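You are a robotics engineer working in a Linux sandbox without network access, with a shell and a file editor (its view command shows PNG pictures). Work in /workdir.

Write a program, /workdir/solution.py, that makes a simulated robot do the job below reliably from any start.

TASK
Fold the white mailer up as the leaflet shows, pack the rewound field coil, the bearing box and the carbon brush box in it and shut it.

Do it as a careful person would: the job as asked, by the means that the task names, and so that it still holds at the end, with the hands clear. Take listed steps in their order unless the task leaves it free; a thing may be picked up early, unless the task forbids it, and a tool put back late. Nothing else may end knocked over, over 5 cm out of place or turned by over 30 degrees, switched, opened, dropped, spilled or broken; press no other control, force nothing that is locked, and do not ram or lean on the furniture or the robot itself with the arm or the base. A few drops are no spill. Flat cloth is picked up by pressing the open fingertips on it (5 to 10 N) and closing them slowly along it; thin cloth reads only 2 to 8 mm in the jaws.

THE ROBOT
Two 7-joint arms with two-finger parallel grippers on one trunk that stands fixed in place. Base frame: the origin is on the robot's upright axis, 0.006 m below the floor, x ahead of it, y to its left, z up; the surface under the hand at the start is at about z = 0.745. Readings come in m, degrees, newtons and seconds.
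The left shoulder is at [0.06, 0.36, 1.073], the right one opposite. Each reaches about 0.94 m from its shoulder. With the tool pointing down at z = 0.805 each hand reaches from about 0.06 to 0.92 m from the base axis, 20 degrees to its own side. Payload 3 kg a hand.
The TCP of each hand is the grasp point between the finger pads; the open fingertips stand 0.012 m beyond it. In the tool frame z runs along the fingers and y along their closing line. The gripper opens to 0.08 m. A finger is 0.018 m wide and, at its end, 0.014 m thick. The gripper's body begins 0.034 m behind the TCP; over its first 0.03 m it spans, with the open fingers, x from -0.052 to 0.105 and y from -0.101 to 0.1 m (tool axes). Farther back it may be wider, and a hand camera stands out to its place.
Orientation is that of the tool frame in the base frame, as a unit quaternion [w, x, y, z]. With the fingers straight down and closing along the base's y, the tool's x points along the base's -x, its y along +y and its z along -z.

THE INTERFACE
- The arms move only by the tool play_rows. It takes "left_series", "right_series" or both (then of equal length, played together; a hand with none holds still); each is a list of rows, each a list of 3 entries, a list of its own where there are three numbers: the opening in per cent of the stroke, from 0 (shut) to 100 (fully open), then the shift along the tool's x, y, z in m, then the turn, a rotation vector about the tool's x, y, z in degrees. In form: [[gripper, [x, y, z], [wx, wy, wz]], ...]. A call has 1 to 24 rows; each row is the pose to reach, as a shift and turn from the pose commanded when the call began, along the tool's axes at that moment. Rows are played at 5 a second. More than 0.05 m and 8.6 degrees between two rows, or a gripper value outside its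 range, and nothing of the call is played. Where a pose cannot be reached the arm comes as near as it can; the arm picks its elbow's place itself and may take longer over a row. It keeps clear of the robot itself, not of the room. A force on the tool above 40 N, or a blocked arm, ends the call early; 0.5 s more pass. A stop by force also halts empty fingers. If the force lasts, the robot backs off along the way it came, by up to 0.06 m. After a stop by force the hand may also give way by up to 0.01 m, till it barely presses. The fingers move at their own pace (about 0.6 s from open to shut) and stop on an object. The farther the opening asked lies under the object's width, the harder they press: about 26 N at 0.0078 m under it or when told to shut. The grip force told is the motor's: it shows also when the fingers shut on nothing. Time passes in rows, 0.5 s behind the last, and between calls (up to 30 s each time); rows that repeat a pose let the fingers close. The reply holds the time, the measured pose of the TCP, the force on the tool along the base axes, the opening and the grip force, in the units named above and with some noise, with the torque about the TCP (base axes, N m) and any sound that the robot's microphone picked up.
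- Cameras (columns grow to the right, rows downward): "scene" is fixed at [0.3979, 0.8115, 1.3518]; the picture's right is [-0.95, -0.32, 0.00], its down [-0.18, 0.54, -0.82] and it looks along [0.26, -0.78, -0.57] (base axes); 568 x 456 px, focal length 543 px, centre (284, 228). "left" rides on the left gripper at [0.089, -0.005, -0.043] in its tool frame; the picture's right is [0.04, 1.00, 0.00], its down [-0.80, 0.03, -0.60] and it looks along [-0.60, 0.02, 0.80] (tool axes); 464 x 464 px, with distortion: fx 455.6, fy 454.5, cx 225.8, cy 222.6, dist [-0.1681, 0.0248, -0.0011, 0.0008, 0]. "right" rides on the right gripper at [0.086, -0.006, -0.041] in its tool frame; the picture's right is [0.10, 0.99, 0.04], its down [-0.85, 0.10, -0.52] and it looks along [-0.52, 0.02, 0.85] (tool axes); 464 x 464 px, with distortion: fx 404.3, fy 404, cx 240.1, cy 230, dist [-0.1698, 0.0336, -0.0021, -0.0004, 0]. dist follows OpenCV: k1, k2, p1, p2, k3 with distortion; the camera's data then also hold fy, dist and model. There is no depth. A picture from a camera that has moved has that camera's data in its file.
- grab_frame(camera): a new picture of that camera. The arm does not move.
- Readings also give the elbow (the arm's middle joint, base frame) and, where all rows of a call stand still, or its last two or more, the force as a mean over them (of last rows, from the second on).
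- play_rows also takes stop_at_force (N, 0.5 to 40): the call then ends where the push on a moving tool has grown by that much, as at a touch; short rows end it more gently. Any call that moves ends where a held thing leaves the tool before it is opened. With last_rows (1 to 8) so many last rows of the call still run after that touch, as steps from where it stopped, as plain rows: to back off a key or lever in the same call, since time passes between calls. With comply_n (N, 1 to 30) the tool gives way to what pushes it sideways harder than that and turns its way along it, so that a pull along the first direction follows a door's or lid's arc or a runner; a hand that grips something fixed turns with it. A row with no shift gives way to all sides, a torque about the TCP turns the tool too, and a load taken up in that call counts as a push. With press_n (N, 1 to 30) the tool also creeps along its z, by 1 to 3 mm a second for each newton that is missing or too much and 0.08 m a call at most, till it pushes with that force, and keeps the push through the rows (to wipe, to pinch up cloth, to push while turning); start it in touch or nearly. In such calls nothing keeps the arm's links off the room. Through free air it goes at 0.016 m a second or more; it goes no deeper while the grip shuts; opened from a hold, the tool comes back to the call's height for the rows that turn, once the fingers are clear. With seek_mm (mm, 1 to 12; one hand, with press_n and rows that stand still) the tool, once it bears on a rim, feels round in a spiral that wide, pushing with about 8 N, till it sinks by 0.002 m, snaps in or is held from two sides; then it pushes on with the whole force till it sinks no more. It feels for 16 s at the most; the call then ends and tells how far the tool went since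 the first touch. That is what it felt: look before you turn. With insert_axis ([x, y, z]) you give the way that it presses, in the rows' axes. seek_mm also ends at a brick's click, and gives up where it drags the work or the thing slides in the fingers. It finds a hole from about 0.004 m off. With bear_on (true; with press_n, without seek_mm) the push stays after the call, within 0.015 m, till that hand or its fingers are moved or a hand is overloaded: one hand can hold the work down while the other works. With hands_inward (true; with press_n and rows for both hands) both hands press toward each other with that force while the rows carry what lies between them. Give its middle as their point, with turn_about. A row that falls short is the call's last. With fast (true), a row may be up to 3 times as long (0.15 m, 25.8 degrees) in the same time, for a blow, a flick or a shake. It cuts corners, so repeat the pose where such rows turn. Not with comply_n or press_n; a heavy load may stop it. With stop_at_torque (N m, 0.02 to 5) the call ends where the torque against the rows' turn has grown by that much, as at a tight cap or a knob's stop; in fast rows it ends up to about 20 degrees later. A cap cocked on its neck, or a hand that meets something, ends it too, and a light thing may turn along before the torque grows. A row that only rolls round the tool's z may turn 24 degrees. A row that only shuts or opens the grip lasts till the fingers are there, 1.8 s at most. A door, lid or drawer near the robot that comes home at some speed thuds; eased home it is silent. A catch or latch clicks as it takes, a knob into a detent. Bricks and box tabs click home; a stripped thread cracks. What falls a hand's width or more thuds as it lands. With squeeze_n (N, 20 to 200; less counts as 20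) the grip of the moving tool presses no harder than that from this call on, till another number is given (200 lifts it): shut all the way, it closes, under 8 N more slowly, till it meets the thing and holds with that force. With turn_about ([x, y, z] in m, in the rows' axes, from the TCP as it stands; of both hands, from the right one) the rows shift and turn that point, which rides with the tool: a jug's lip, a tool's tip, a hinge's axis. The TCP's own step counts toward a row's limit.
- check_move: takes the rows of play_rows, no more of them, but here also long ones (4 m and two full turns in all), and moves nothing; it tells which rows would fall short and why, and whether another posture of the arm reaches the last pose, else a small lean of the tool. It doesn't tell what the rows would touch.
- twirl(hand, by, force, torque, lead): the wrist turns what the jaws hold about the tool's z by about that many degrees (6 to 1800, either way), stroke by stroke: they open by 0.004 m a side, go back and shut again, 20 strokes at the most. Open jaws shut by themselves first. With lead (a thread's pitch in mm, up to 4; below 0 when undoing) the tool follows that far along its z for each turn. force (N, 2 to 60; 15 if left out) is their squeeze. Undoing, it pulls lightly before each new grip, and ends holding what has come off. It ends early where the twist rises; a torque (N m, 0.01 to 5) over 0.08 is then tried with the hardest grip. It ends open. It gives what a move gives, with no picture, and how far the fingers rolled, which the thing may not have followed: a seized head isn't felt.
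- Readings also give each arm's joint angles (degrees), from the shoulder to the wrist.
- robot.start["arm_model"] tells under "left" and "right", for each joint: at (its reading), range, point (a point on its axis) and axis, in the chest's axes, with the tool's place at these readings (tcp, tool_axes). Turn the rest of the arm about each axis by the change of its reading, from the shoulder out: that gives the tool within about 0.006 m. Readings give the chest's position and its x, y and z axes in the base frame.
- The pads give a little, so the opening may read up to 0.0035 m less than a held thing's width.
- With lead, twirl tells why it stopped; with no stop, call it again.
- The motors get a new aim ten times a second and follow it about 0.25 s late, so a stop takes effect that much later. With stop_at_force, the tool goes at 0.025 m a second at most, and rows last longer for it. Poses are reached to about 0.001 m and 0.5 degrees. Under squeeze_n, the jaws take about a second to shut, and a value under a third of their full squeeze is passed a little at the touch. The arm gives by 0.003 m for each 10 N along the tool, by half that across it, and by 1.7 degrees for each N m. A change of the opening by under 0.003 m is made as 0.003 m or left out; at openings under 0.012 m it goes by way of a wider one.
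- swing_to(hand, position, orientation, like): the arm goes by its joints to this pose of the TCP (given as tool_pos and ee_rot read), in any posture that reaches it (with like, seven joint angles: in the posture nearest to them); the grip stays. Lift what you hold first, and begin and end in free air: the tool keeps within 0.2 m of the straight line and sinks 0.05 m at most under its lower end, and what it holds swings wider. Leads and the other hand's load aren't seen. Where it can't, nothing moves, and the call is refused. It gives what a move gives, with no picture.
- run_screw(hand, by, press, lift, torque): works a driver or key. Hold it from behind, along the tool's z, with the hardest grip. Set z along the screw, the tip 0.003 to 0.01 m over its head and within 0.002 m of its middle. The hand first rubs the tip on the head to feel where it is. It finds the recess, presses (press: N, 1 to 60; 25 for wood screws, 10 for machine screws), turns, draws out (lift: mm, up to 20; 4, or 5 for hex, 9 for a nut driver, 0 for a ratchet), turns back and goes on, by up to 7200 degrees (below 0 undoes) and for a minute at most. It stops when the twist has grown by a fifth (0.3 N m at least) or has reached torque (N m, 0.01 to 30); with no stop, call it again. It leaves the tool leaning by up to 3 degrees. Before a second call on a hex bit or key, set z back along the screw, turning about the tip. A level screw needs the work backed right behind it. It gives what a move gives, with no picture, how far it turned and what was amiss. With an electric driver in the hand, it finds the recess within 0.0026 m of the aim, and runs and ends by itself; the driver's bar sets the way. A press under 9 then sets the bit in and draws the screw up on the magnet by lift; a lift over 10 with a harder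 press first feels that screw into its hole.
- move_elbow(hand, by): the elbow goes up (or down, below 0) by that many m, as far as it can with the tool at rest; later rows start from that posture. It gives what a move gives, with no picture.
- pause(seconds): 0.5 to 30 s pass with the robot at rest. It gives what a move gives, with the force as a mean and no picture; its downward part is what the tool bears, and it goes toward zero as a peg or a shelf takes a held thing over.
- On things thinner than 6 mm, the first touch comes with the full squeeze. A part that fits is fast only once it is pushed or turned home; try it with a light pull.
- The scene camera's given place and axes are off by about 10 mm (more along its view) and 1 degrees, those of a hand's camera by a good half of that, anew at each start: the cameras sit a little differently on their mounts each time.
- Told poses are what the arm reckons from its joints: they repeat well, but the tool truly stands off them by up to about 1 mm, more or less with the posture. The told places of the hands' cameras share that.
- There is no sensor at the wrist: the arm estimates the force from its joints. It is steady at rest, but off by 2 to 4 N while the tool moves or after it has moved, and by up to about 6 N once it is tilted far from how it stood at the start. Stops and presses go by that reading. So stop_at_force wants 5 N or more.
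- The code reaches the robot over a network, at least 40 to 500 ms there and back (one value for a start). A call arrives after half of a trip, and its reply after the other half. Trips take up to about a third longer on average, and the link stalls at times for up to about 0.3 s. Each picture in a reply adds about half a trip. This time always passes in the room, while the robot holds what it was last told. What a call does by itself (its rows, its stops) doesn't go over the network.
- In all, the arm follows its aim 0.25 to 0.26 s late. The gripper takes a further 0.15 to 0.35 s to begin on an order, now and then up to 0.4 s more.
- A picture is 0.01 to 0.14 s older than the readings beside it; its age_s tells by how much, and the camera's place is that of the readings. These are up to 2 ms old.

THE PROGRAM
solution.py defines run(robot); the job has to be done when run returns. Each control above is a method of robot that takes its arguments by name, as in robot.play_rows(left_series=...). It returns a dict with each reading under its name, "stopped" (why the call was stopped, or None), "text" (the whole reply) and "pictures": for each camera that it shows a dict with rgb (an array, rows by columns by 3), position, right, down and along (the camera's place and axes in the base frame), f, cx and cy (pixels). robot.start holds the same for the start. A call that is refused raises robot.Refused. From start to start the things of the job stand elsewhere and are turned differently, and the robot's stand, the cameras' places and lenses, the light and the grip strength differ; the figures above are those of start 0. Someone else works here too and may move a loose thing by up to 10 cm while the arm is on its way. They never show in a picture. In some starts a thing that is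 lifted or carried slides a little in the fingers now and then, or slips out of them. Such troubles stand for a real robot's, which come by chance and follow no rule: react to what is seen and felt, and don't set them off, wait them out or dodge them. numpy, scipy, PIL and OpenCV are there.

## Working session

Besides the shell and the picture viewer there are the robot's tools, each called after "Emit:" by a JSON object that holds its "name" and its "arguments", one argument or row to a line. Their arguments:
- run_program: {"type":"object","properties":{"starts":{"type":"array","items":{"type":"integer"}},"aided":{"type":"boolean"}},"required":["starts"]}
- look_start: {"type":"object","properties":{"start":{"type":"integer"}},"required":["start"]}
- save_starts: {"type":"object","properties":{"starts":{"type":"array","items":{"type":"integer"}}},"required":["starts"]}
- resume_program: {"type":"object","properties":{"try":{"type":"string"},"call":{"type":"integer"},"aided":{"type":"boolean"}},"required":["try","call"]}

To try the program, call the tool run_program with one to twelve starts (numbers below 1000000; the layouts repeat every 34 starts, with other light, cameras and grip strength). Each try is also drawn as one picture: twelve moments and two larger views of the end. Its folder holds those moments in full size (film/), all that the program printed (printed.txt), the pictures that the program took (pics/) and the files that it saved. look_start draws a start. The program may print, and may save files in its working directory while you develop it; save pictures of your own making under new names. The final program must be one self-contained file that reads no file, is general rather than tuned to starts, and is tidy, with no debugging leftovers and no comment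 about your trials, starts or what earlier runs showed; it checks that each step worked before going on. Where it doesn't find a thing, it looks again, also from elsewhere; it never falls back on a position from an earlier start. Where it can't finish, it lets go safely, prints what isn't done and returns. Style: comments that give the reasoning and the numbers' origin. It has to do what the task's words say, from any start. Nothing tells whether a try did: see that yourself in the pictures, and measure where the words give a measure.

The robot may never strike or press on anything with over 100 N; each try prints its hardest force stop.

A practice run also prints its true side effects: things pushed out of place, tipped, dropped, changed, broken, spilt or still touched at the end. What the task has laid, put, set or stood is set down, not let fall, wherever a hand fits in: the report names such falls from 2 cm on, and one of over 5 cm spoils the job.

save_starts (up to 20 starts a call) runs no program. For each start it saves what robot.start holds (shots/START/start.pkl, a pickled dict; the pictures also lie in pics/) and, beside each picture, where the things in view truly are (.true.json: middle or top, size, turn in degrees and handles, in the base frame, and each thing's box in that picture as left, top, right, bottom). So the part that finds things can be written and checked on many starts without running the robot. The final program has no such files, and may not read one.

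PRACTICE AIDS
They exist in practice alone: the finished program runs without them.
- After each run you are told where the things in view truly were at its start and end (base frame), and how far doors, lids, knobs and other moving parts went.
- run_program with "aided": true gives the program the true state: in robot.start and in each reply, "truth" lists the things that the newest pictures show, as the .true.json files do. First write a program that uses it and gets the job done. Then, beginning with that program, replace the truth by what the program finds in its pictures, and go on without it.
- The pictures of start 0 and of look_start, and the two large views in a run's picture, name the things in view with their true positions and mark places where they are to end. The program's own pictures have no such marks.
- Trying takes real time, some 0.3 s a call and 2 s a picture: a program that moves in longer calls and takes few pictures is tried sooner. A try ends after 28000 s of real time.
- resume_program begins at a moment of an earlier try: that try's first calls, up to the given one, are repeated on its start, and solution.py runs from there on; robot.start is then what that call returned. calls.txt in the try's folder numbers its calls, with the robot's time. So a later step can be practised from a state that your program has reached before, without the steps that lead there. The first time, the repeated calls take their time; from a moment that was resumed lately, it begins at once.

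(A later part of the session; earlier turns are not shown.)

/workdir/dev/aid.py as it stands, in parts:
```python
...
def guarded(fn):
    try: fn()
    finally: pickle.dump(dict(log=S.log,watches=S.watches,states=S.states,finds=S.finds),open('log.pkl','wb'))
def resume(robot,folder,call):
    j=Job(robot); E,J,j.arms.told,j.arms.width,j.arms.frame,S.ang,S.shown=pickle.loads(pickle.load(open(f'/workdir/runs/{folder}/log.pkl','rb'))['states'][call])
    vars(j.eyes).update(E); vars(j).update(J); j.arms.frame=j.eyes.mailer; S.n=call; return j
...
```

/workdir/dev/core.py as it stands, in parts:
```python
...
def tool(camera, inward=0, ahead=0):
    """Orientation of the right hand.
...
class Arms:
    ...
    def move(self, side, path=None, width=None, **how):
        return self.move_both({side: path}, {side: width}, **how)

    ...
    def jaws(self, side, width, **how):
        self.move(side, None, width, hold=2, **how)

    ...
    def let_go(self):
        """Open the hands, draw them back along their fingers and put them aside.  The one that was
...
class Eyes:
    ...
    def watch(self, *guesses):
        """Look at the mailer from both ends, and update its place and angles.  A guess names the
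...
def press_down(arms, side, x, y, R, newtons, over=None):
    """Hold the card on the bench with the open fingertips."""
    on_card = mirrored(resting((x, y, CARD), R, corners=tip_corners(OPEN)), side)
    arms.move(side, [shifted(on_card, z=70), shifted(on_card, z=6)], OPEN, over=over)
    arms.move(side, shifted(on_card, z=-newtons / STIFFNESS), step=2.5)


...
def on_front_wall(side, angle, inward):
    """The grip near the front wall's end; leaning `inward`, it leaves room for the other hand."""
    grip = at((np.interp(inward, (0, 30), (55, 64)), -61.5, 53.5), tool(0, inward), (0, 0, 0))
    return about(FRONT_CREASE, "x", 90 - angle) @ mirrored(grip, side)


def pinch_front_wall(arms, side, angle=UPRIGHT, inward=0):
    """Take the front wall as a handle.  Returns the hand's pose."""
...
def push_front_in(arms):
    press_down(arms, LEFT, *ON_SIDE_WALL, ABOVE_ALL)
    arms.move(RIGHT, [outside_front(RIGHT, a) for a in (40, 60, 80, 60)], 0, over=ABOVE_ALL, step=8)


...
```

```bash
cd /workdir && ./sm 1; ./lf 1 0 | head -30; cat runs/078_start6/printed.txt
```

```text
/workdir/runs/078_start6/
== 166 watch q0.82 1s moved 0,-1,0d err 0.1,0.6,-0.3/-0.0 lfe=79(75) rbe=63
   ! 199 {'heard': 'click, click'}
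== 212 watch q0.71 2s moved -1,0,-1d err 0.1,0.5,-0.3/0.5 F=90 B=88 lfe=75 lbe=72(68) rfe=90 rbe=90 ro=90 rt=90 ri=90
   ! 239 {'heard': 'click, click'}
== 252 watch q0.67 1s moved 0,-2,0d err 0.3,1.4,-0.3/0.5 lfe=90 lbe=90 lo=91 lt=90 li=90
## While packing the carbon brush box: the right hand does not hold the carbon brush box
== 311 watch q0.71 0s moved 0,0,0d err 0.1,1.5,-0.3/0.5 
== 348 watch q0.82 1s moved 0,1,-3d err 0.0,0.4,-0.3/0.2 L=91 T=90 lw=90 rw=90(103)
/workdir/runs/078_start6/
154 pinch_front_wall:54 L[-55,-78,62 F0,1,4 g69.7] box 0,1,0/0,0,0 
155 pinch_front_wall:55 L[-55,-78,38 F-2,1,4 g69.7] 
156 pinch_front_wall:56 L[-55,-78,38 F-2,1,5 g2.8/42N] box 0,0,0/0,0,0 
157 in_place:29 L[-55,-78,38 F-2,2,1 g2.8/42N] box -1,0,0/0,0,0 
158 let_go:41 L[-55,-78,38 F-1,2,2 g37.8] box 0,-1,0/0,0,0 
159 let_go:44 L[-55,-107,117 F-1,2,2 g37.8] 
160 let_go:46 L[-425,-78,315 F-1,1,3 g37.8] 
161 let_go:41 R[168,-29,298 F0,0,-1 g79.5] 
162 let_go:44 R[174,-29,383 F0,0,-2 g79.5] 
163 let_go:46 R[414,-122,315 F-1,1,-1 g79.5] 
== 166 watch q0.82 1s moved 0,-1,0d err 0.1,0.6,-0.3/-0.0 lfe=79(75) rbe=63
168 lock_first_side:79 L[-95,26,84 F1,-1,4 g80.1] R[244,0,31 F1,-2,0 g0.0/32N] 
169 bear_down:72 L[-95,25,82 F0,-1,6 g80.1] 
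170 bear_down:72 L[-95,26,78 F0,0,5 g80.1] 
171 bear_down:72 L[-95,26,77 F-1,1,10 g80.1] box 0,0,1/-1,0,0 
172 bear_down:72 L[-95,27,76 F-2,1,15 g80.1] box 0,0,2/-1,0,0 
173 bear_down:72 L[-96,28,76 F-3,0,17 g80.1] box 0,0,2/-2,0,0 
174 fetch:74 L[-95,4,74 F-3,0,16 g79.8] box 0,0,0/0,0,0 ro=38 B=71
176 raise_side:96 R[104,0,93 F3,0,0 g0.0/32N] rbe=93 ri=6 rt=7 ro=91 rfe=93
177 fetch:74 L[-95,-8,73 F-2,0,20 g79.8] B=82
178 bear_down:72 L[-95,-8,73 F-2,-2,18 g79.8] 
179 lock_first_side:91 L[-95,-7,73 F0,-2,17 g75.6] rbe=90
180 lock_first_side:91 L[-95,-6,72 F-2,-2,17 g71.4] F=71
181 lock_first_side:91 L[-95,-4,71 F-1,-2,17 g67.2] box 0,1,0/0,0,0 F=74
182 lock_first_side:91 L[-95,-3,71 F0,-1,16 g63.0] B=85 F=77
183 lock_first_side:91 L[-95,-2,70 F-1,-3,16 g58.5] rfe=90 F=80
184 bear_down:72 L[-95,-2,70 F-3,-2,18 g58.5] 
185 lock_first_side:91 L[-95,-1,69 F-3,-2,19 g54.9] F=83
186 lock_first_side:91 L[-95,0,68 F-2,-4,18 g50.4] B=88
While packing the carbon brush box: the right hand does not hold the carbon brush box
```

View /workdir/runs/078_start6/film.png

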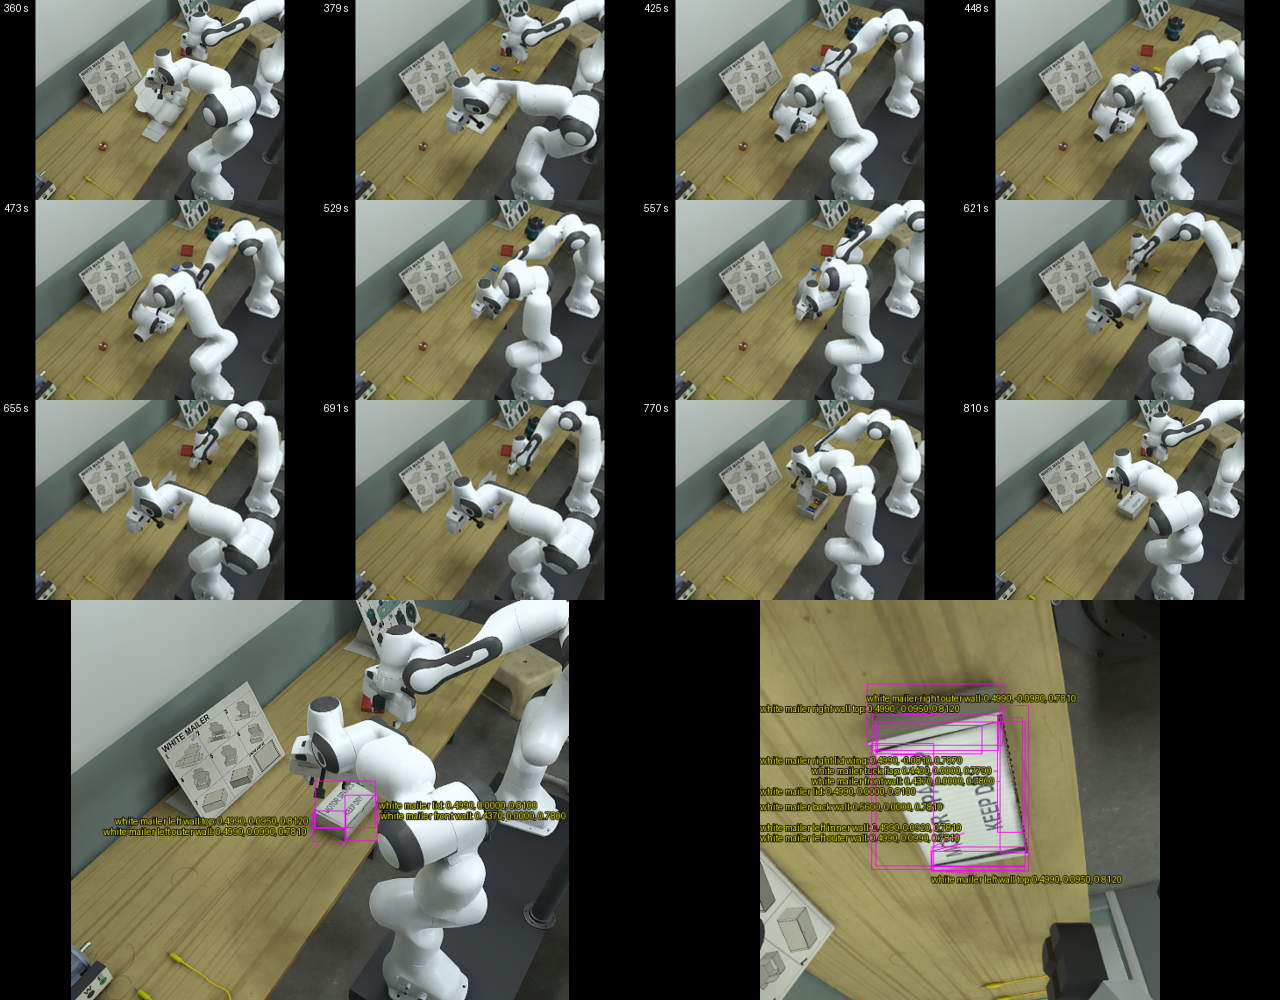

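```bash
cd /workdir && ./rg 078_start6 284 312; cat > solution.py <<F
import sys; sys.path.insert(0,'/workdir/dev')
import core, aid
def run(robot):
    j=aid.resume(robot,'078_start6',166)
    def go():
        a=j.arms
        # knock the front wall out to ~56 first
        g=core.pinch_front_wall(a,core.LEFT,68)
        core.press_down(a,core.RIGHT,45,25,core.tool(90,0,-20),10) if False else None
        a.move(core.LEFT,[core.on_front_wall(core.LEFT,x,0) for x in (60,50,45)],step=5)
        a.jaws(core.LEFT,40); a.let_go(); j.eyes.watch({'front':56})
        core.push_front_in(a); j.eyes.watch()
    aid.guarded(go)
F
```

```text
284 pick_up:87 R[414,551,6 F0,-1,2 g59.9] 
285 pick_up:89 R[414,551,6 F0,-1,2 g31.4/19N] 
286 pick_up:91 R[414,551,44 F0,-2,-1 g31.4/20N] 
   ! 287 {'stopped': 'stopped in row 6 (right hand): the held thing left the tool; the commanded pose is now the measured one'}
288 pack:18 R[0,-4,96 F1,0,-1 g0.0/32N] 
## While packing the carbon brush box: the right hand does not hold the carbon brush box
289 let_go:41 R[0,-3,96 F1,0,0 g35.0] 
290 let_go:44 R[0,-3,181 F2,0,-1 g35.0] 
291 let_go:46 R[416,-116,315 F-1,0,0 g35.0] box 0,1,0/0,0,1 
292 let_go:41 L[-423,-79,318 F-2,1,4 g79.8] 
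293 let_go:44 L[-424,-79,403 F-2,-1,3 g79.8] 
294 let_go:46 L[-423,-79,315 F0,-1,3 g79.8] 
295 look_at:75 L[-420,400,318 F-2,0,3 g79.8] R[415,548,273 F0,-1,2 g80.1] 
   ~ 296 right 25,10,-32,111,2,85,-8 > 3,8,-9,111,-1,85,-6 0.0,0.0,0.1
== 297 look brush 344,528,90 err 0,0,-1d
298 pick_up:86 R[344,528,29 F0,-1,1 g59.9] box 0,1,0/0,0,0 
299 pick_up:87 R[344,528,7 F0,-2,1 g59.9] 
300 pick_up:89 R[344,527,7 F-1,-2,1 g31.4/20N] 
301 pick_up:91 R[345,527,45 F0,0,-1 g31.4/20N] 
302 pack:18 R[0,-2,96 F0,-1,1 g31.4/20N] 
303 set_down:99 R[0,-3,36 F0,-1,1 g31.4/19N] 
304 set_down:0 R[0,-2,21 F-1,-1,1 g31.4/20N] 
305 set_down:0 R[0,-2,20 F0,-2,6 g31.4/20N] 
306 set_down:0 R[0,-2,21 F-1,-1,2 g31.4/20N] 
307 set_down:1 R[0,-2,21 F-1,-1,1 g39.2] 
308 set_down:2 R[0,-2,90 F-1,0,0 g39.2] 
309 views_from:30 L[-169,-30,297 F-2,1,4 g79.8] R[170,-29,298 F-1,-1,0 g79.8] box 0,1,0/0,0,1 
== 311 watch q0.71 0s moved 0,0,0d err 0.1,1.5,-0.3/0.5 
312 fold_wings:55 R[31,62,212 F0,-2,2 g69.7] box 0,2,0/0,0,0 
```

Emit:
{"name": "resume_program", "arguments": {
  "try": "078_start6",
  "call": 166,
  "aided": true
}}

```text
start 6: the program ran to its end; ended at 442 s after 21 calls; force stops 0; side effects: none; picture: runs/079_start6/film.png
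truly, at the start (base frame, m): white mailer middle [0.477, 0.139, 0.749], turned -81.0 degrees; rewound field coil middle [0.66, 0.495, 0.756], turned -75.0 degrees; white mailer inside top [0.481, 0.14, 0.751], turned -81.0 degrees; bearing box middle [0.551, -0.143, 0.756], turned -41.0 degrees; carbon brush box middle [0.547, -0.302, 0.756], turned 60.0 degrees; white mailer left wall top middle [0.452, 0.302, 0.749], turned to 0.0 degrees (shut 90.0, open 0.0); white mailer left outer wall middle [0.457, 0.268, 0.749], turned to 0.0 degrees (shut 90.0, open 0.0); white mailer left inner wall middle [0.447, 0.336, 0.749], turned to 0.0 degrees (shut 90.0, open 0.0); white mailer left back ear middle [0.549, 0.274, 0.749], turned to 0.0 degrees (shut 90.0, open 0.0); white mailer left front ear middle [0.368, 0.246, 0.749], turned to -0.0 degrees (shut 90.0, open 0.0); white mailer left lid wing middle [0.643, 0.276, 0.749], turned to 0.0 degrees (shut 90.0, open 0.0); white mailer back wall middle [0.569, 0.153, 0.749], turned to -0.0 degrees (shut 90.0, open 0.0); white mailer right inner wall middle [0.507, -0.058, 0.749], turned to 0.0 degrees (shut 90.0, open 0.0); white mailer right wall top middle [0.502, -0.024, 0.749], turned to 0.0 degrees (shut 90.0, open 0.0); white mailer front wall middle [0.385, 0.125, 0.749], turned to 0.0 degrees (shut 90.0, open 0.0); white mailer lid middle [0.659, 0.167, 0.749], turned to -0.0 degrees (shut 90.0, open 0.0)
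truly, at the end (base frame, m): white mailer middle [0.499, 0.001, 0.749], turned -87.0 degrees; rewound field coil middle [0.66, 0.495, 0.756], turned -75.0 degrees; white mailer inside top [0.503, 0.001, 0.751], turned -87.0 degrees; bearing box middle [0.693, -0.332, 0.756], turned 0.0 degrees; carbon brush box middle [0.548, -0.415, 0.756], turned 0.0 degrees; white mailer right inner wall middle [0.509, -0.176, 0.812], turned to 1.2 degrees (shut 90.0, open 0.0); white mailer right wall top middle [0.507, -0.15, 0.79], turned to 1.1 degrees (shut 90.0, open 0.0); white mailer left lid wing middle [0.629, 0.119, 0.847], turned to 1.2 degrees (shut 90.0, open 0.0); white mailer right lid wing middle [0.642, -0.102, 0.847], turned to 0.6 degrees (shut 90.0, open 0.0); white mailer left front ear middle [0.445, 0.1, 0.787], turned to 74.8 degrees (shut 90.0, open 0.0); white mailer right front ear middle [0.456, -0.107, 0.786], turned to 68.9 degrees (shut 90.0, open 0.0); white mailer left back ear middle [0.552, 0.108, 0.789], turned to 69.6 degrees (shut 90.0, open 0.0); white mailer right back ear middle [0.565, -0.103, 0.788], turned to 63.2 degrees (shut 90.0, open 0.0); white mailer right outer wall middle [0.505, -0.123, 0.768], turned to 37.7 degrees (shut 90.0, open 0.0); white mailer left wall top middle [0.489, 0.165, 0.749], turned to -0.1 degrees (shut 90.0, open 0.0); white mailer left inner wall middle [0.487, 0.199, 0.749], turned to 0.1 degrees (shut 90.0, open 0.0)
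truly, parts that move: white mailer left wall top turns from 90 (shut) to 0 (open) degrees: 0 at the start, -0.1 to 1.1 on the way, -0.1 at the end; white mailer left outer wall turns from 90 (shut) to 0 (open) degrees: 0 at the start, 0 to 0.3 on the way, -0 at the end; white mailer left inner wall turns from 90 (shut) to 0 (open) degrees: 0 at the start, 0 to 1.1 on the way, 0.1 at the end; white mailer left back ear turns from 90 (shut) to 0 (open) degrees: 0 at the start, 0 to 69.7 on the way, 69.6 at the end; white mailer left front ear turns from 90 (shut) to 0 (open) degrees: -0 at the start, -0 to 74.8 on the way, 74.8 at the end; white mailer left lid wing turns from 90 (shut) to 0 (open) degrees: 0 at the start, 0 to 1.2 on the way, 1.2 at the end; white mailer back wall turns from 90 (shut) to 0 (open) degrees: -0 at the start, -0 to 52.9 on the way, 52.8 at the end; white mailer right inner wall turns from 90 (shut) to 0 (open) degrees: 0 at the start, 0 to 1.3 on the way, 1.2 at the end
```

```bash
cd /workdir && cat runs/079_start6/out.txt | cut -c1-200
```

```text
167 pinch_front_wall:54 L[-55,-77,62 F1,0,3 g70.0] 
168 pinch_front_wall:55 L[-55,-76,39 F0,2,3 g70.0] 
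169 pinch_front_wall:56 L[-55,-77,39 F0,2,3 g2.5/42N] 
170 go:10 L[-55,-90,30 F1,2,5 g2.5/42N] box 0,-1,0/0,0,-1 F=44
171 go:11 L[-55,-90,30 F1,2,5 g40.6] box 0,-1,0/0,0,0 F=53
172 let_go:41 L[-55,-84,37 F-2,8,16 g73.1] 
173 let_go:44 L[-55,-140,94 F-1,1,2 g75.6] 
174 let_go:46 L[-425,-77,315 F0,1,2 g75.6] 
175 let_go:41 R[169,-30,298 F0,-1,-1 g79.5] 
176 let_go:44 R[175,-30,383 F0,0,-1 g79.5] 
177 let_go:46 R[415,-121,315 F-1,1,0 g79.5] 
178 views_from:30 L[-169,-30,298 F1,1,3 g80.1] R[169,-30,298 F1,0,0 g79.5] 
== 180 watch q0.81 1s moved -1,-1,0d err 0.6,0.5,-0.3/-0.1 F=54 lfe=79(75)
181 press_down:36 L[-199,0,12 F0,0,5 g80.1] box 0,0,0/0,0,0 
182 press_down:37 L[-200,0,6 F-1,-1,22 g80.1] 
184 push_front_in:72 R[49,-99,41 F0,0,2 g0.0/32N] box 0,1,0/0,0,0 ro=38 F=69
185 views_from:30 L[-169,-30,298 F-2,1,4 g80.1] R[170,-30,298 F1,-2,0 g79.8] 
== 187 watch q0.82 1s moved 0,0,0d err 0.0,0.9,-0.3/-0.2 F=69 lfe=79(75)
```

```bash
cd /workdir && ./full
```

```text
(no output)
```

Emit:
{"name": "run_program", "arguments": {
  "starts": [12,13,16,18,19],
  "aided": true
}}

```text
start 12: the program ran to its end; ended at 698 s after 335 calls; force stops 0; side effects: none; picture: runs/080_start12/film.png
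truly, at the start (base frame, m): white mailer middle [0.532, 0.004, 0.742], turned -114.0 degrees; rewound field coil middle [0.575, -0.302, 0.748], turned 172.0 degrees; white mailer inside top [0.536, 0.003, 0.743], turned -114.0 degrees; bearing box middle [0.649, -0.182, 0.751], turned 135.0 degrees; carbon brush box middle [0.589, 0.324, 0.749], turned 16.0 degrees; white mailer left inner wall middle [0.613, 0.186, 0.742], turned to 0.0 degrees (shut 90.0, open 0.0); white mailer left wall top middle [0.599, 0.155, 0.742], turned to 0.0 degrees (shut 90.0, open 0.0); white mailer right inner wall middle [0.451, -0.177, 0.742], turned to 0.0 degrees (shut 90.0, open 0.0); white mailer right back ear middle [0.566, -0.145, 0.742], turned to 0.0 degrees (shut 90.0, open 0.0); white mailer right wall top middle [0.465, -0.146, 0.742], turned to 0.0 degrees (shut 90.0, open 0.0); white mailer right lid wing middle [0.656, -0.172, 0.742], turned to -0.0 degrees (shut 90.0, open 0.0); white mailer left outer wall middle [0.585, 0.123, 0.742], turned to 0.0 degrees (shut 90.0, open 0.0); white mailer right outer wall middle [0.479, -0.114, 0.742], turned to 0.0 degrees (shut 90.0, open 0.0); white mailer left front ear middle [0.498, 0.154, 0.742], turned to -0.0 degrees (shut 90.0, open 0.0); white mailer left back ear middle [0.666, 0.079, 0.742], turned to 0.0 degrees (shut 90.0, open 0.0); white mailer right front ear middle [0.398, -0.07, 0.742], turned to -0.0 degrees (shut 90.0, open 0.0)
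truly, at the end (base frame, m): white mailer middle [0.489, 0.003, 0.742], turned -89.0 degrees; white mailer right wall top middle [0.49, -0.092, 0.805], turned to 89.8 degrees (shut 90.0, open 0.0); white mailer left wall top middle [0.488, 0.098, 0.805], turned to 88.5 degrees (shut 90.0, open 0.0); white mailer right lid wing middle [0.487, -0.079, 0.79], turned to 103.0 degrees (shut 90.0, open 0.0); white mailer left lid wing middle [0.485, 0.089, 0.789], turned to 92.9 degrees (shut 90.0, open 0.0); white mailer right outer wall middle [0.49, -0.095, 0.773], turned to 89.6 degrees (shut 90.0, open 0.0); white mailer left outer wall middle [0.488, 0.102, 0.773], turned to 89.6 degrees (shut 90.0, open 0.0); white mailer lid middle [0.49, 0.003, 0.812], turned to 81.8 degrees (shut 90.0, open 0.0); white mailer tuck flap middle [0.43, 0.003, 0.792], turned to 96.6 degrees (shut 90.0, open 0.0); white mailer front wall middle [0.427, 0.003, 0.773], turned to 89.5 degrees (shut 90.0, open 0.0); white mailer back wall middle [0.55, 0.004, 0.773], turned to 90.7 degrees (shut 90.0, open 0.0)
truly, parts that move: white mailer left inner wall turns from 90 (shut) to 0 (open) degrees: 0 at the start, 0 to 110.1 on the way, 90.8 at the end; white mailer left wall top turns from 90 (shut) to 0 (open) degrees: 0 at the start, -0.2 to 99.3 on the way, 88.5 at the end; white mailer right inner wall turns from 90 (shut) to 0 (open) degrees: 0 at the start, -0.1 to 107.8 on the way, 89.6 at the end; white mailer right back ear turns from 90 (shut) to 0 (open) degrees: 0 at the start, 0 to 127.3 on the way, 89.5 at the end; white mailer right wall top turns from 90 (shut) to 0 (open) degrees: 0 at the start, -0.1 to 99.3 on the way, 89.8 at the end; white mailer right lid wing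 turns from 90 (shut) to 0 (open) degrees: -0 at the start, -0 to 172 on the way, 103 at the end; white mailer left outer wall turns from 90 (shut) to 0 (open) degrees: 0 at the start, -1.8 to 90.4 on the way, 89.6 at the end; white mailer right outer wall turns from 90 (shut) to 0 (open) degrees: 0 at the start, -0.1 to 91.4 on the way, 89.6 at the end
The mailer is folded, packed and shut.

start 13: the program ran to its end; ended at 719 s after 318 calls; force stops 0; side effects: none; picture: runs/080_start13/film.png
truly, at the start (base frame, m): white mailer middle [0.528, 0.072, 0.743], turned -109.0 degrees; rewound field coil middle [0.743, -0.128, 0.751], turned 141.0 degrees; white mailer inside top [0.532, 0.071, 0.745], turned -109.0 degrees; bearing box middle [0.663, 0.416, 0.751], turned -28.0 degrees; carbon brush box middle [0.598, -0.215, 0.751], turned -19.0 degrees; white mailer left inner wall middle [0.592, 0.261, 0.743], turned to 0.0 degrees (shut 90.0, open 0.0); white mailer left wall top middle [0.581, 0.229, 0.743], turned to 0.0 degrees (shut 90.0, open 0.0); white mailer left front ear middle [0.481, 0.218, 0.743], turned to -0.0 degrees (shut 90.0, open 0.0); white mailer left outer wall middle [0.57, 0.196, 0.743], turned to 0.0 degrees (shut 90.0, open 0.0); white mailer right lid wing middle [0.668, -0.092, 0.743], turned to 0.0 degrees (shut 90.0, open 0.0); white mailer right back ear middle [0.576, -0.073, 0.743], turned to 0.0 degrees (shut 90.0, open 0.0); white mailer right inner wall middle [0.464, -0.116, 0.743], turned to 0.0 degrees (shut 90.0, open 0.0); white mailer left back ear middle [0.654, 0.159, 0.743], turned to 0.0 degrees (shut 90.0, open 0.0); white mailer right wall top middle [0.475, -0.084, 0.743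], turned to 0.0 degrees (shut 90.0, open 0.0); white mailer right outer wall middle [0.487, -0.051, 0.743], turned to 0.0 degrees (shut 90.0, open 0.0); white mailer front wall middle [0.44, 0.102, 0.743], turned to 0.0 degrees (shut 90.0, open 0.0)
truly, at the end (base frame, m): white mailer right wall top middle [0.528, -0.092, 0.806], turned to 90.5 degrees (shut 90.0, open 0.0); white mailer left wall top middle [0.534, 0.098, 0.806], turned to 90.1 degrees (shut 90.0, open 0.0); white mailer right lid wing middle [0.529, -0.078, 0.781], turned to 102.9 degrees (shut 90.0, open 0.0); white mailer left lid wing middle [0.534, 0.089, 0.781], turned to 93.1 degrees (shut 90.0, open 0.0); white mailer right outer wall middle [0.528, -0.095, 0.775], turned to 89.6 degrees (shut 90.0, open 0.0); white mailer left outer wall middle [0.534, 0.102, 0.775], turned to 89.6 degrees (shut 90.0, open 0.0); white mailer right inner wall middle [0.528, -0.088, 0.775], turned to 88.8 degrees (shut 90.0, open 0.0); white mailer left inner wall middle [0.534, 0.095, 0.775], turned to 89.2 degrees (shut 90.0, open 0.0); white mailer lid middle [0.531, 0.003, 0.804], turned to 91.1 degrees (shut 90.0, open 0.0); white mailer front wall middle [0.469, 0.005, 0.775], turned to 89.2 degrees (shut 90.0, open 0.0); white mailer tuck flap middle [0.472, 0.005, 0.774], turned to 88.5 degrees (shut 90.0, open 0.0); white mailer back wall middle [0.592, 0.002, 0.775], turned to 91.1 degrees (shut 90.0, open 0.0)
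truly, parts that move: white mailer left inner wall turns from 90 (shut) to 0 (open) degrees: 0 at the start, 0 to 107.6 on the way, 89.2 at the end; white mailer left wall top turns from 90 (shut) to 0 (open) degrees: 0 at the start, -0.1 to 99.4 on the way, 90.1 at the end; white mailer left front ear turns from 90 (shut) to 0 (open) degrees: -0 at the start, -0.2 to 160.5 on the way, 89.5 at the end; white mailer left outer wall turns from 90 (shut) to 0 (open) degrees: 0 at the start, -0.5 to 90.4 on the way, 89.6 at the end; white mailer right lid wing turns from 90 (shut) to 0 (open) degrees: 0 at the start, 0 to 172 on the way, 102.9 at the end; white mailer right back ear turns from 90 (shut) to 0 (open) degrees: 0 at the start, -0.6 to 134.5 on the way, 89.6 at the end; white mailer right inner wall turns from 90 (shut) to 0 (open) degrees: 0 at the start, 0 to 100.9 on the way, 88.8 at the end; white mailer left back ear turns from 90 (shut) to 0 (open) degrees: 0 at the start, -0.6 to 161 on the way, 89.6 at the end
The mailer is folded, packed and shut.

start 16: the program ran to its end; ended at 685 s after 333 calls; force stops 0; side effects: none; picture: runs/080_start16/film.png
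truly, at the start (base frame, m): white mailer middle [0.526, -0.056, 0.734], turned -102.0 degrees; rewound field coil middle [0.652, -0.312, 0.741], turned 159.0 degrees; white mailer inside top [0.53, -0.057, 0.735], turned -102.0 degrees; bearing box middle [0.522, -0.354, 0.741], turned 63.0 degrees; carbon brush box middle [0.698, 0.24, 0.741], turned -55.0 degrees; white mailer left inner wall middle [0.567, 0.139, 0.734], turned to 0.0 degrees (shut 90.0, open 0.0); white mailer left wall top middle [0.56, 0.105, 0.734], turned to 0.0 degrees (shut 90.0, open 0.0); white mailer left outer wall middle [0.553, 0.071, 0.734], turned to 0.0 degrees (shut 90.0, open 0.0); white mailer left back ear middle [0.641, 0.045, 0.734], turned to 0.0 degrees (shut 90.0, open 0.0); white mailer left front ear middle [0.461, 0.082, 0.734], turned to -0.0 degrees (shut 90.0, open 0.0); white mailer right back ear middle [0.591, -0.195, 0.734], turned to 0.0 degrees (shut 90.0, open 0.0); white mailer right inner wall middle [0.486, -0.251, 0.734], turned to 0.0 degrees (shut 90.0, open 0.0); white mailer right wall top middle [0.493, -0.218, 0.734], turned to 0.0 degrees (shut 90.0, open 0.0); white mailer right lid wing middle [0.686, -0.202, 0.734], turned to 0.0 degrees (shut 90.0, open 0.0); white mailer right outer wall middle [0.5, -0.183, 0.734], turned to 0.0 degrees (shut 90.0, open 0.0); white mailer left lid wing middle [0.73, 0.015, 0.734], turned to 0.0 degrees (shut 90.0, open 0.0)
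truly, at the end (base frame, m): white mailer right wall top middle [0.56, -0.094, 0.797], turned to 89.6 degrees (shut 90.0, open 0.0); white mailer left wall top middle [0.558, 0.097, 0.797], turned to 90.4 degrees (shut 90.0, open 0.0); white mailer left lid wing middle [0.559, 0.087, 0.771], turned to 92.6 degrees (shut 90.0, open 0.0); white mailer right lid wing middle [0.56, -0.08, 0.772], turned to 102.8 degrees (shut 90.0, open 0.0); white mailer right outer wall middle [0.56, -0.097, 0.765], turned to 89.6 degrees (shut 90.0, open 0.0); white mailer left outer wall middle [0.558, 0.1, 0.765], turned to 89.6 degrees (shut 90.0, open 0.0); white mailer right inner wall middle [0.56, -0.09, 0.766], turned to 89.7 degrees (shut 90.0, open 0.0); white mailer left inner wall middle [0.558, 0.093, 0.766], turned to 88.9 degrees (shut 90.0, open 0.0); white mailer lid middle [0.559, 0.002, 0.794], turned to 91.0 degrees (shut 90.0, open 0.0); white mailer front wall middle [0.497, 0.001, 0.765], turned to 89.2 degrees (shut 90.0, open 0.0); white mailer tuck flap middle [0.5, 0.001, 0.764], turned to 88.6 degrees (shut 90.0, open 0.0); white mailer back wall middle [0.62, 0.002, 0.765], turned to 91.2 degrees (shut 90.0, open 0.0)
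truly, parts that move: white mailer left inner wall turns from 90 (shut) to 0 (open) degrees: 0 at the start, 0 to 103.4 on the way, 88.9 at the end; white mailer left wall top turns from 90 (shut) to 0 (open) degrees: 0 at the start, -0.1 to 99.4 on the way, 90.4 at the end; white mailer left outer wall turns from 90 (shut) to 0 (open) degrees: 0 at the start, -0.6 to 90.4 on the way, 89.6 at the end; white mailer left back ear turns from 90 (shut) to 0 (open) degrees: 0 at the start, 0 to 160.5 on the way, 89.5 at the end; white mailer left front ear turns from 90 (shut) to 0 (open) degrees: -0 at the start, -0.4 to 160.5 on the way, 89.5 at the end; white mailer right back ear turns from 90 (shut) to 0 (open) degrees: 0 at the start, -0.1 to 135.6 on the way, 89.6 at the end; white mailer right inner wall turns from 90 (shut) to 0 (open) degrees: 0 at the start, 0 to 107 on the way, 89.7 at the end; white mailer right wall top turns from 90 (shut) to 0 (open) degrees: 0 at the start, -0.1 to 99.3 on the way, 89.6 at the end
The mailer is folded, packed and shut.

start 18: the program ran to its end; ended at 964 s after 374 calls; force stops 0; side effects: none; picture: runs/080_start18/film.png
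truly, at the start (base frame, m): white mailer middle [0.523, 0.087, 0.75], turned -52.0 degrees; rewound field coil middle [0.671, 0.373, 0.757], turned 154.0 degrees; white mailer inside top [0.526, 0.09, 0.751], turned -52.0 degrees; bearing box middle [0.441, -0.117, 0.757], turned -177.0 degrees; carbon brush box middle [0.637, -0.172, 0.758], turned 82.0 degrees; white mailer left back ear middle [0.52, 0.24, 0.75], turned to 0.0 degrees (shut 90.0, open 0.0); white mailer right front ear middle [0.526, -0.066, 0.75], turned to -0.0 degrees (shut 90.0, open 0.0); white mailer left inner wall middle [0.401, 0.245, 0.75], turned to 0.0 degrees (shut 90.0, open 0.0); white mailer left wall top middle [0.422, 0.217, 0.75], turned to 0.0 degrees (shut 90.0, open 0.0); white mailer left lid wing middle [0.601, 0.288, 0.75], turned to 0.0 degrees (shut 90.0, open 0.0); white mailer left outer wall middle [0.443, 0.19, 0.75], turned to 0.0 degrees (shut 90.0, open 0.0); white mailer right inner wall middle [0.645, -0.07, 0.75], turned to 0.0 degrees (shut 90.0, open 0.0); white mailer right wall top middle [0.624, -0.043, 0.75], turned to 0.0 degrees (shut 90.0, open 0.0); white mailer right outer wall middle [0.603, -0.015, 0.75], turned to 0.0 degrees (shut 90.0, open 0.0); white mailer back wall middle [0.596, 0.144, 0.75], turned to -0.0 degrees (shut 90.0, open 0.0); white mailer front wall middle [0.45, 0.03, 0.75], turned to 0.0 degrees (shut 90.0, open 0.0)
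truly, at the end (base frame, m): white mailer right wall top middle [0.513, -0.094, 0.813], turned to 88.8 degrees (shut 90.0, open 0.0); white mailer left wall top middle [0.502, 0.096, 0.813], turned to 89.9 degrees (shut 90.0, open 0.0); white mailer left lid wing middle [0.502, 0.086, 0.787], turned to 93.3 degrees (shut 90.0, open 0.0); white mailer right lid wing middle [0.512, -0.081, 0.788], turned to 103.0 degrees (shut 90.0, open 0.0); white mailer right outer wall middle [0.513, -0.098, 0.781], turned to 89.6 degrees (shut 90.0, open 0.0); white mailer left outer wall middle [0.501, 0.099, 0.781], turned to 89.6 degrees (shut 90.0, open 0.0); white mailer right inner wall middle [0.512, -0.091, 0.782], turned to 90.6 degrees (shut 90.0, open 0.0); white mailer left inner wall middle [0.502, 0.092, 0.782], turned to 89.4 degrees (shut 90.0, open 0.0); white mailer lid middle [0.507, 0.001, 0.81], turned to 91.0 degrees (shut 90.0, open 0.0); white mailer front wall middle [0.445, -0.003, 0.781], turned to 89.2 degrees (shut 90.0, open 0.0); white mailer tuck flap middle [0.448, -0.003, 0.78], turned to 88.6 degrees (shut 90.0, open 0.0); white mailer back wall middle [0.568, 0.004, 0.781], turned to 91.1 degrees (shut 90.0, open 0.0)
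truly, parts that move: white mailer left back ear turns from 90 (shut) to 0 (open) degrees: 0 at the start, 0 to 161 on the way, 89.5 at the end; white mailer right front ear turns from 90 (shut) to 0 (open) degrees: -0 at the start, -0.1 to 133.5 on the way, 89.5 at the end; white mailer left inner wall turns from 90 (shut) to 0 (open) degrees: 0 at the start, 0 to 106.8 on the way, 89.4 at the end; white mailer left wall top turns from 90 (shut) to 0 (open) degrees: 0 at the start, -0.1 to 99.3 on the way, 89.9 at the end; white mailer left lid wing turns from 90 (shut) to 0 (open) degrees: 0 at the start, 0 to 172 on the way, 93.3 at the end; white mailer left outer wall turns from 90 (shut) to 0 (open) degrees: 0 at the start, -1.1 to 90.4 on the way, 89.6 at the end; white mailer right inner wall turns from 90 (shut) to 0 (open) degrees: 0 at the start, 0 to 109.6 on the way, 90.6 at the end; white mailer right wall top turns from 90 (shut) to 0 (open) degrees: 0 at the start, -0.1 to 99.3 on the way, 88.8 at the end
While locking the right wall: refused: row 1 steps farther than a row can; nothing moved
The mailer is folded, packed and shut.

start 19: the program ran to its end; ended at 719 s after 334 calls; force stops 0; side effects: none; picture: runs/080_start19/film.png
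truly, at the start (base frame, m): white mailer middle [0.563, -0.016, 0.743], turned -61.0 degrees; rewound field coil middle [0.487, -0.231, 0.752], turned -6.0 degrees; white mailer inside top [0.567, -0.014, 0.745], turned -61.0 degrees; bearing box middle [0.752, -0.269, 0.75], turned -141.0 degrees; carbon brush box middle [0.632, 0.206, 0.751], turned 60.0 degrees; white mailer right inner wall middle [0.66, -0.19, 0.743], turned to 0.0 degrees (shut 90.0, open 0.0); white mailer right front ear middle [0.543, -0.168, 0.743], turned to -0.0 degrees (shut 90.0, open 0.0); white mailer right wall top middle [0.644, -0.16, 0.743], turned to 0.0 degrees (shut 90.0, open 0.0); white mailer left back ear middle [0.583, 0.135, 0.743], turned to 0.0 degrees (shut 90.0, open 0.0); white mailer right outer wall middle [0.627, -0.13, 0.743], turned to 0.0 degrees (shut 90.0, open 0.0); white mailer left inner wall middle [0.466, 0.158, 0.743], turned to 0.0 degrees (shut 90.0, open 0.0); white mailer left wall top middle [0.483, 0.128, 0.743], turned to 0.0 degrees (shut 90.0, open 0.0); white mailer left outer wall middle [0.5, 0.097, 0.743], turned to 0.0 degrees (shut 90.0, open 0.0); white mailer left lid wing middle [0.671, 0.171, 0.743], turned to 0.0 degrees (shut 90.0, open 0.0); white mailer right back ear middle [0.703, -0.078, 0.743], turned to 0.0 degrees (shut 90.0, open 0.0); white mailer back wall middle [0.644, 0.029, 0.743], turned to -0.0 degrees (shut 90.0, open 0.0)
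truly, at the end (base frame, m): white mailer left wall top middle [0.504, 0.103, 0.807], turned to 90.1 degrees (shut 90.0, open 0.0); white mailer right wall top middle [0.515, -0.088, 0.807], turned to 90.1 degrees (shut 90.0, open 0.0); white mailer left lid wing middle [0.504, 0.093, 0.781], turned to 92.6 degrees (shut 90.0, open 0.0); white mailer right lid wing middle [0.515, -0.074, 0.781], turned to 102.9 degrees (shut 90.0, open 0.0); white mailer left outer wall middle [0.504, 0.106, 0.775], turned to 89.6 degrees (shut 90.0, open 0.0); white mailer right outer wall middle [0.516, -0.091, 0.775], turned to 89.6 degrees (shut 90.0, open 0.0); white mailer left inner wall middle [0.504, 0.099, 0.775], turned to 89.3 degrees (shut 90.0, open 0.0); white mailer right inner wall middle [0.515, -0.084, 0.775], turned to 89.3 degrees (shut 90.0, open 0.0); white mailer lid middle [0.51, 0.008, 0.804], turned to 90.9 degrees (shut 90.0, open 0.0); white mailer front wall middle [0.448, 0.004, 0.775], turned to 89.2 degrees (shut 90.0, open 0.0); white mailer tuck flap middle [0.451, 0.004, 0.774], turned to 88.7 degrees (shut 90.0, open 0.0); white mailer back wall middle [0.57, 0.011, 0.775], turned to 91.2 degrees (shut 90.0, open 0.0)
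truly, parts that move: white mailer right inner wall turns from 90 (shut) to 0 (open) degrees: 0 at the start, 0 to 106.9 on the way, 89.3 at the end; white mailer right front ear turns from 90 (shut) to 0 (open) degrees: -0 at the start, -0.6 to 133.1 on the way, 89.5 at the end; white mailer right wall top turns from 90 (shut) to 0 (open) degrees: 0 at the start, -0.1 to 99.3 on the way, 90.1 at the end; white mailer left back ear turns from 90 (shut) to 0 (open) degrees: 0 at the start, -0.1 to 161.4 on the way, 89.6 at the end; white mailer right outer wall turns from 90 (shut) to 0 (open) degrees: 0 at the start, -0.3 to 91.9 on the way, 89.6 at the end; white mailer left inner wall turns from 90 (shut) to 0 (open) degrees: 0 at the start, 0 to 107.6 on the way, 89.3 at the end; white mailer left wall top turns from 90 (shut) to 0 (open) degrees: 0 at the start, -0.1 to 99.3 on the way, 90.1 at the end; white mailer left outer wall turns from 90 (shut) to 0 (open) degrees: 0 at the start, -0.5 to 90.4 on the way, 89.6 at the end
The mailer is folded, packed and shut.
```

```bash
cd /workdir && ./rg 080_start12 240 340 | grep -v "views_from\|look_at"; echo; ./sm 5 | sed -n '/start18/,/start19/p'
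```

```text
240 press_tabs_home:27 L[-95,2,26 F0,-1,-2 g9.2/23N] 
241 bear_down:72 L[-95,2,26 F-2,-3,6 g9.2/23N] 
242 bear_down:72 L[-95,2,26 F-4,-5,14 g9.2/23N] 
   ! 243 {'heard': 'click, click'}
243 bear_down:72 L[-94,3,24 F-5,-6,19 g9.6/14N] box 1,1,0/0,0,0 lt=81 li=99
244 bear_down:72 L[-94,3,23 F-5,-6,21 g9.6/14N] 
245 bear_down:72 L[-94,3,23 F-7,-8,28 g9.6/14N] 
246 bear_down:72 L[-94,3,22 F-7,-8,30 g9.6/14N] lt=88 li=92
247 press_tabs_home:30 L[-93,3,22 F-2,-4,15 g15.5] 
248 bear_down:72 L[-93,2,21 F-3,-6,23 g15.5] 
249 bear_down:72 L[-93,2,21 F-5,-7,30 g15.5] 
250 press_tabs_home:34 L[-93,2,22 F-2,-2,2 g46.5] 
251 press_tabs_home:35 L[-95,2,79 F-2,-2,-2 g46.5] 
   ~ 255 left 77,-31,-49,143,-23,58,-23 > 30,-20,-6,144,3,54,-44 -0.1,-0.1,0.4
== 255 watch q0.65 1s moved 0,0,0d err 0.7,1.4,0.1/0.4 F=94(89) lfe=90 lbe=90 lo=90 lt=90 li=90
== 257 look field 414,542,90 err -1,-2,0d
258 pick_up:86 R[415,542,30 F2,1,0 g68.0] 
259 pick_up:87 R[415,542,7 F1,0,0 g68.0] 
260 pick_up:89 R[414,541,8 F0,0,0 g42.2/18N] 
261 pick_up:91 R[414,542,46 F1,1,-2 g42.2/18N] 
262 pack:18 R[49,-3,95 F2,1,-4 g42.2/18N] 
263 set_down:99 R[49,-3,35 F1,0,-2 g42.2/18N] 
264 set_down:0 R[49,-3,15 F1,1,0 g42.2/18N] 
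265 set_down:0 R[48,-3,15 F2,-1,5 g42.2/18N] 
266 set_down:0 R[49,-4,15 F1,2,-2 g42.2/18N] 
267 set_down:1 R[49,-4,15 F1,1,-1 g50.2] 
268 set_down:2 R[33,-4,84 F1,1,-2 g50.2] 
== 270 look box 326,730,90 err -1,-2,0d
271 pick_up:86 R[326,730,29 F1,1,0 g70.9] 
272 pick_up:87 R[326,729,7 F2,1,0 g70.9] 
273 pick_up:89 R[326,729,7 F2,1,0 g41.6/20N] 
274 pick_up:91 R[326,729,45 F1,1,-1 g41.6/20N] 
276 pack:18 R[-48,-3,96 F1,1,-1 g41.6/20N] box 0,1,0/0,0,0 
277 set_down:99 R[-48,-4,36 F1,1,-2 g41.6/21N] 
278 set_down:0 R[-48,-4,15 F1,3,-1 g41.6/20N] 
279 set_down:0 R[-48,-4,14 F2,2,4 g41.6/21N] 
280 set_down:0 R[-48,-4,15 F1,3,-1 g41.6/21N] 
281 set_down:1 R[-48,-4,15 F1,3,-1 g49.8] 
282 set_down:2 R[-33,-4,83 F1,1,-2 g49.8] 
== 284 look brush -349,652,90 err 1,0,0d
285 pick_up:86 L[-350,652,29 F-1,-1,0 g60.1] box 0,1,0/0,0,0 
286 pick_up:87 L[-350,652,7 F-1,-2,-1 g60.1] 
287 pick_up:89 L[-349,651,7 F-1,-1,-2 g33.7/20N] 
288 pick_up:91 L[-350,651,45 F0,0,-2 g33.7/20N] 
290 pack:18 L[-1,-3,96 F-2,-1,-3 g33.7/20N] 
291 set_down:99 L[0,-3,36 F-1,-1,0 g33.7/20N] 
292 set_down:0 L[0,-2,20 F-2,-1,0 g33.7/20N] 
293 set_down:0 L[0,-2,20 F-1,0,2 g33.7/19N] 
294 set_down:0 L[0,-3,20 F-3,-1,0 g33.7/20N] 
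295 set_down:1 L[0,-3,20 F-2,-1,0 g41.9] 
296 set_down:2 L[0,-3,89 F-2,1,-3 g41.9] 
== 299 watch q0.69 0s moved 0,0,0d err 0.0,1.4,0.1/0.3 F=94(89)
300 fold_wings:55 R[29,62,212 F2,2,-2 g69.6] 
301 fold_wings:56 R[30,62,212 F2,1,-2 g2.6/35N] 
302 fold_wings:58 R[30,62,212 F1,0,4 g2.6/36N] 
304 fold_wing:37 L[-122,113,136 F-5,-3,-5 g49.8] 
305 fold_wing:38 L[-58,69,137 F-5,-6,-5 g50.2] box 1,1,0/0,0,0 lw=152
306 fold_wing:40 L[-57,60,137 F-7,-1,-5 g6.9/9N] box 1,1,0/0,0,1 lw=172
307 let_wing_go:45 L[-57,47,137 F-6,-2,-4 g49.8] box 1,-2,0/0,0,0 lw=132 L=-2
308 let_wing_go:46 L[-97,45,137 F-4,-4,-4 g49.8] lw=93
309 let_wing_go:47 L[-177,44,157 F-4,-4,-4 g49.8] 
310 fold_wings:62 R[30,62,212 F1,1,-3 g49.8] 
311 fold_wings:63 R[210,61,282 F1,1,-1 g49.8] 
313 fold_wings:55 L[-30,61,211 F-2,-1,-1 g69.6] 
314 fold_wings:56 L[-31,61,211 F-2,-2,-1 g2.6/35N] 
315 fold_wings:58 L[-31,62,211 F-2,-2,4 g2.6/35N] 
317 fold_wing:37 R[121,114,137 F2,2,-3 g49.8] 
318 fold_wing:38 R[57,70,137 F3,1,-4 g50.2] rw=157
319 fold_wing:40 R[56,61,137 F0,2,-4 g7.3/8N] box 2,1,0/0,0,0 rw=172
320 clasp_flap:79 L[-30,62,211 F-3,-1,-1 g38.0] 
321 clasp_flap:80 L[0,109,218 F-2,-1,-2 g38.0] box 1,1,0/0,0,0 
322 clasp_flap:81 L[0,48,168 F-4,-1,5 g38.0] L=1 T=106
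323 clasp_flap:82 L[0,48,167 F-3,0,2 g33.3/7N] R[55,59,137 F2,-3,-4 g6.6/28N] box 1,0,0/0,0,0 T=111
   ! 324 {'stopped': 'stopped in row 3 (left hand): the held thing left the tool; the commanded pose is now the measured one'}
325 let_wing_go:45 R[56,48,137 F2,2,-2 g50.2] box -1,-4,0/0,0,-4 rw=138
326 let_wing_go:46 R[96,46,137 F1,2,-3 g50.2] rw=103 T=114
327 let_wing_go:47 R[177,45,157 F2,0,-4 g50.2] 
328 swing_down:92 L[0,-40,81 F-3,-2,0 g32.3/3N] box 3,2,0/0,0,-4 L=73 T=110
329 swing_down:94 L[-1,-56,84 F-2,0,-2 g60.4] box 3,3,0/0,0,-4 T=101
330 shut_lid:11 L[0,-59,72 F-9,-6,31 g60.4] L=82 T=96
331 shut_lid:12 L[0,-61,117 F-1,0,-3 g60.4] box 2,2,0/0,0,-3 
== 335 watch q0.73 1s moved 1,1,-3d err 0.9,1.0,0.1/0.6 F=94(89) L=93(82) T=90(97) lw=90 rw=90(103)
## The mailer is folded, packed and shut.

/workdir/runs/080_start18/
== 84 watch q0.98 0s moved 0,-1,-0d err -0.3,1.0,0.0/-0.1 
== 96 watch q0.83 0s moved 0,1,-0d err -0.5,1.2,0.0/-0.1 F=70
== 120 watch q0.73 1s moved 0,-3,0d err -0.8,1.3,0.0/-0.5 B=64
== 133 watch q0.77 1s moved -1,1,0d err -0.2,1.0,0.0/-0.6 F=62 B=54 rfe=74 rbe=69
== 146 watch q0.78 1s moved 0,1,-0d err -0.5,1.8,0.0/-0.5 F=58 lfe=74 lbe=72
== 165 watch q0.81 2s moved -3,5,2d err 0.3,1.6,0.0/-0.2 F=66 rfe=75(70) ro=49
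## While locking the right wall: refused: row 1 steps farther than a row can; nothing moved
== 204 watch q0.77 5s moved 0,-1,-1d err 0.7,1.8,0.0/0.4 F=72 B=67 lfe=69 lbe=66(62) rfe=36(71) rbe=40(70) rt=56(49) ri=39(58)
   ! 237 {'heard': 'click, click'}
== 252 watch q0.80 2s moved 0,1,1d err 0.6,2.0,0.0/-0.4 F=91 B=88 lbe=63(59) rfe=90 rbe=90 ro=90 rt=90 ri=90
   ! 278 {'heard': 'click, click'}
== 291 watch q0.66 1s moved 1,1,0d err 0.1,1.6,0.0/-0.5 F=94(89) lfe=90 lbe=90 lo=90 lt=90 li=90
== 336 watch q0.69 0s moved 0,0,0d err -0.1,1.6,0.0/-0.6 F=94(89)
== 373 watch q0.77 1s moved 1,1,-2d err -0.2,2.3,0.0/-0.5 F=94(89) L=91 T=90 lw=90 rw=90(103)
## The mailer is folded, packed and shut.
/workdir/runs/080_start19/
```

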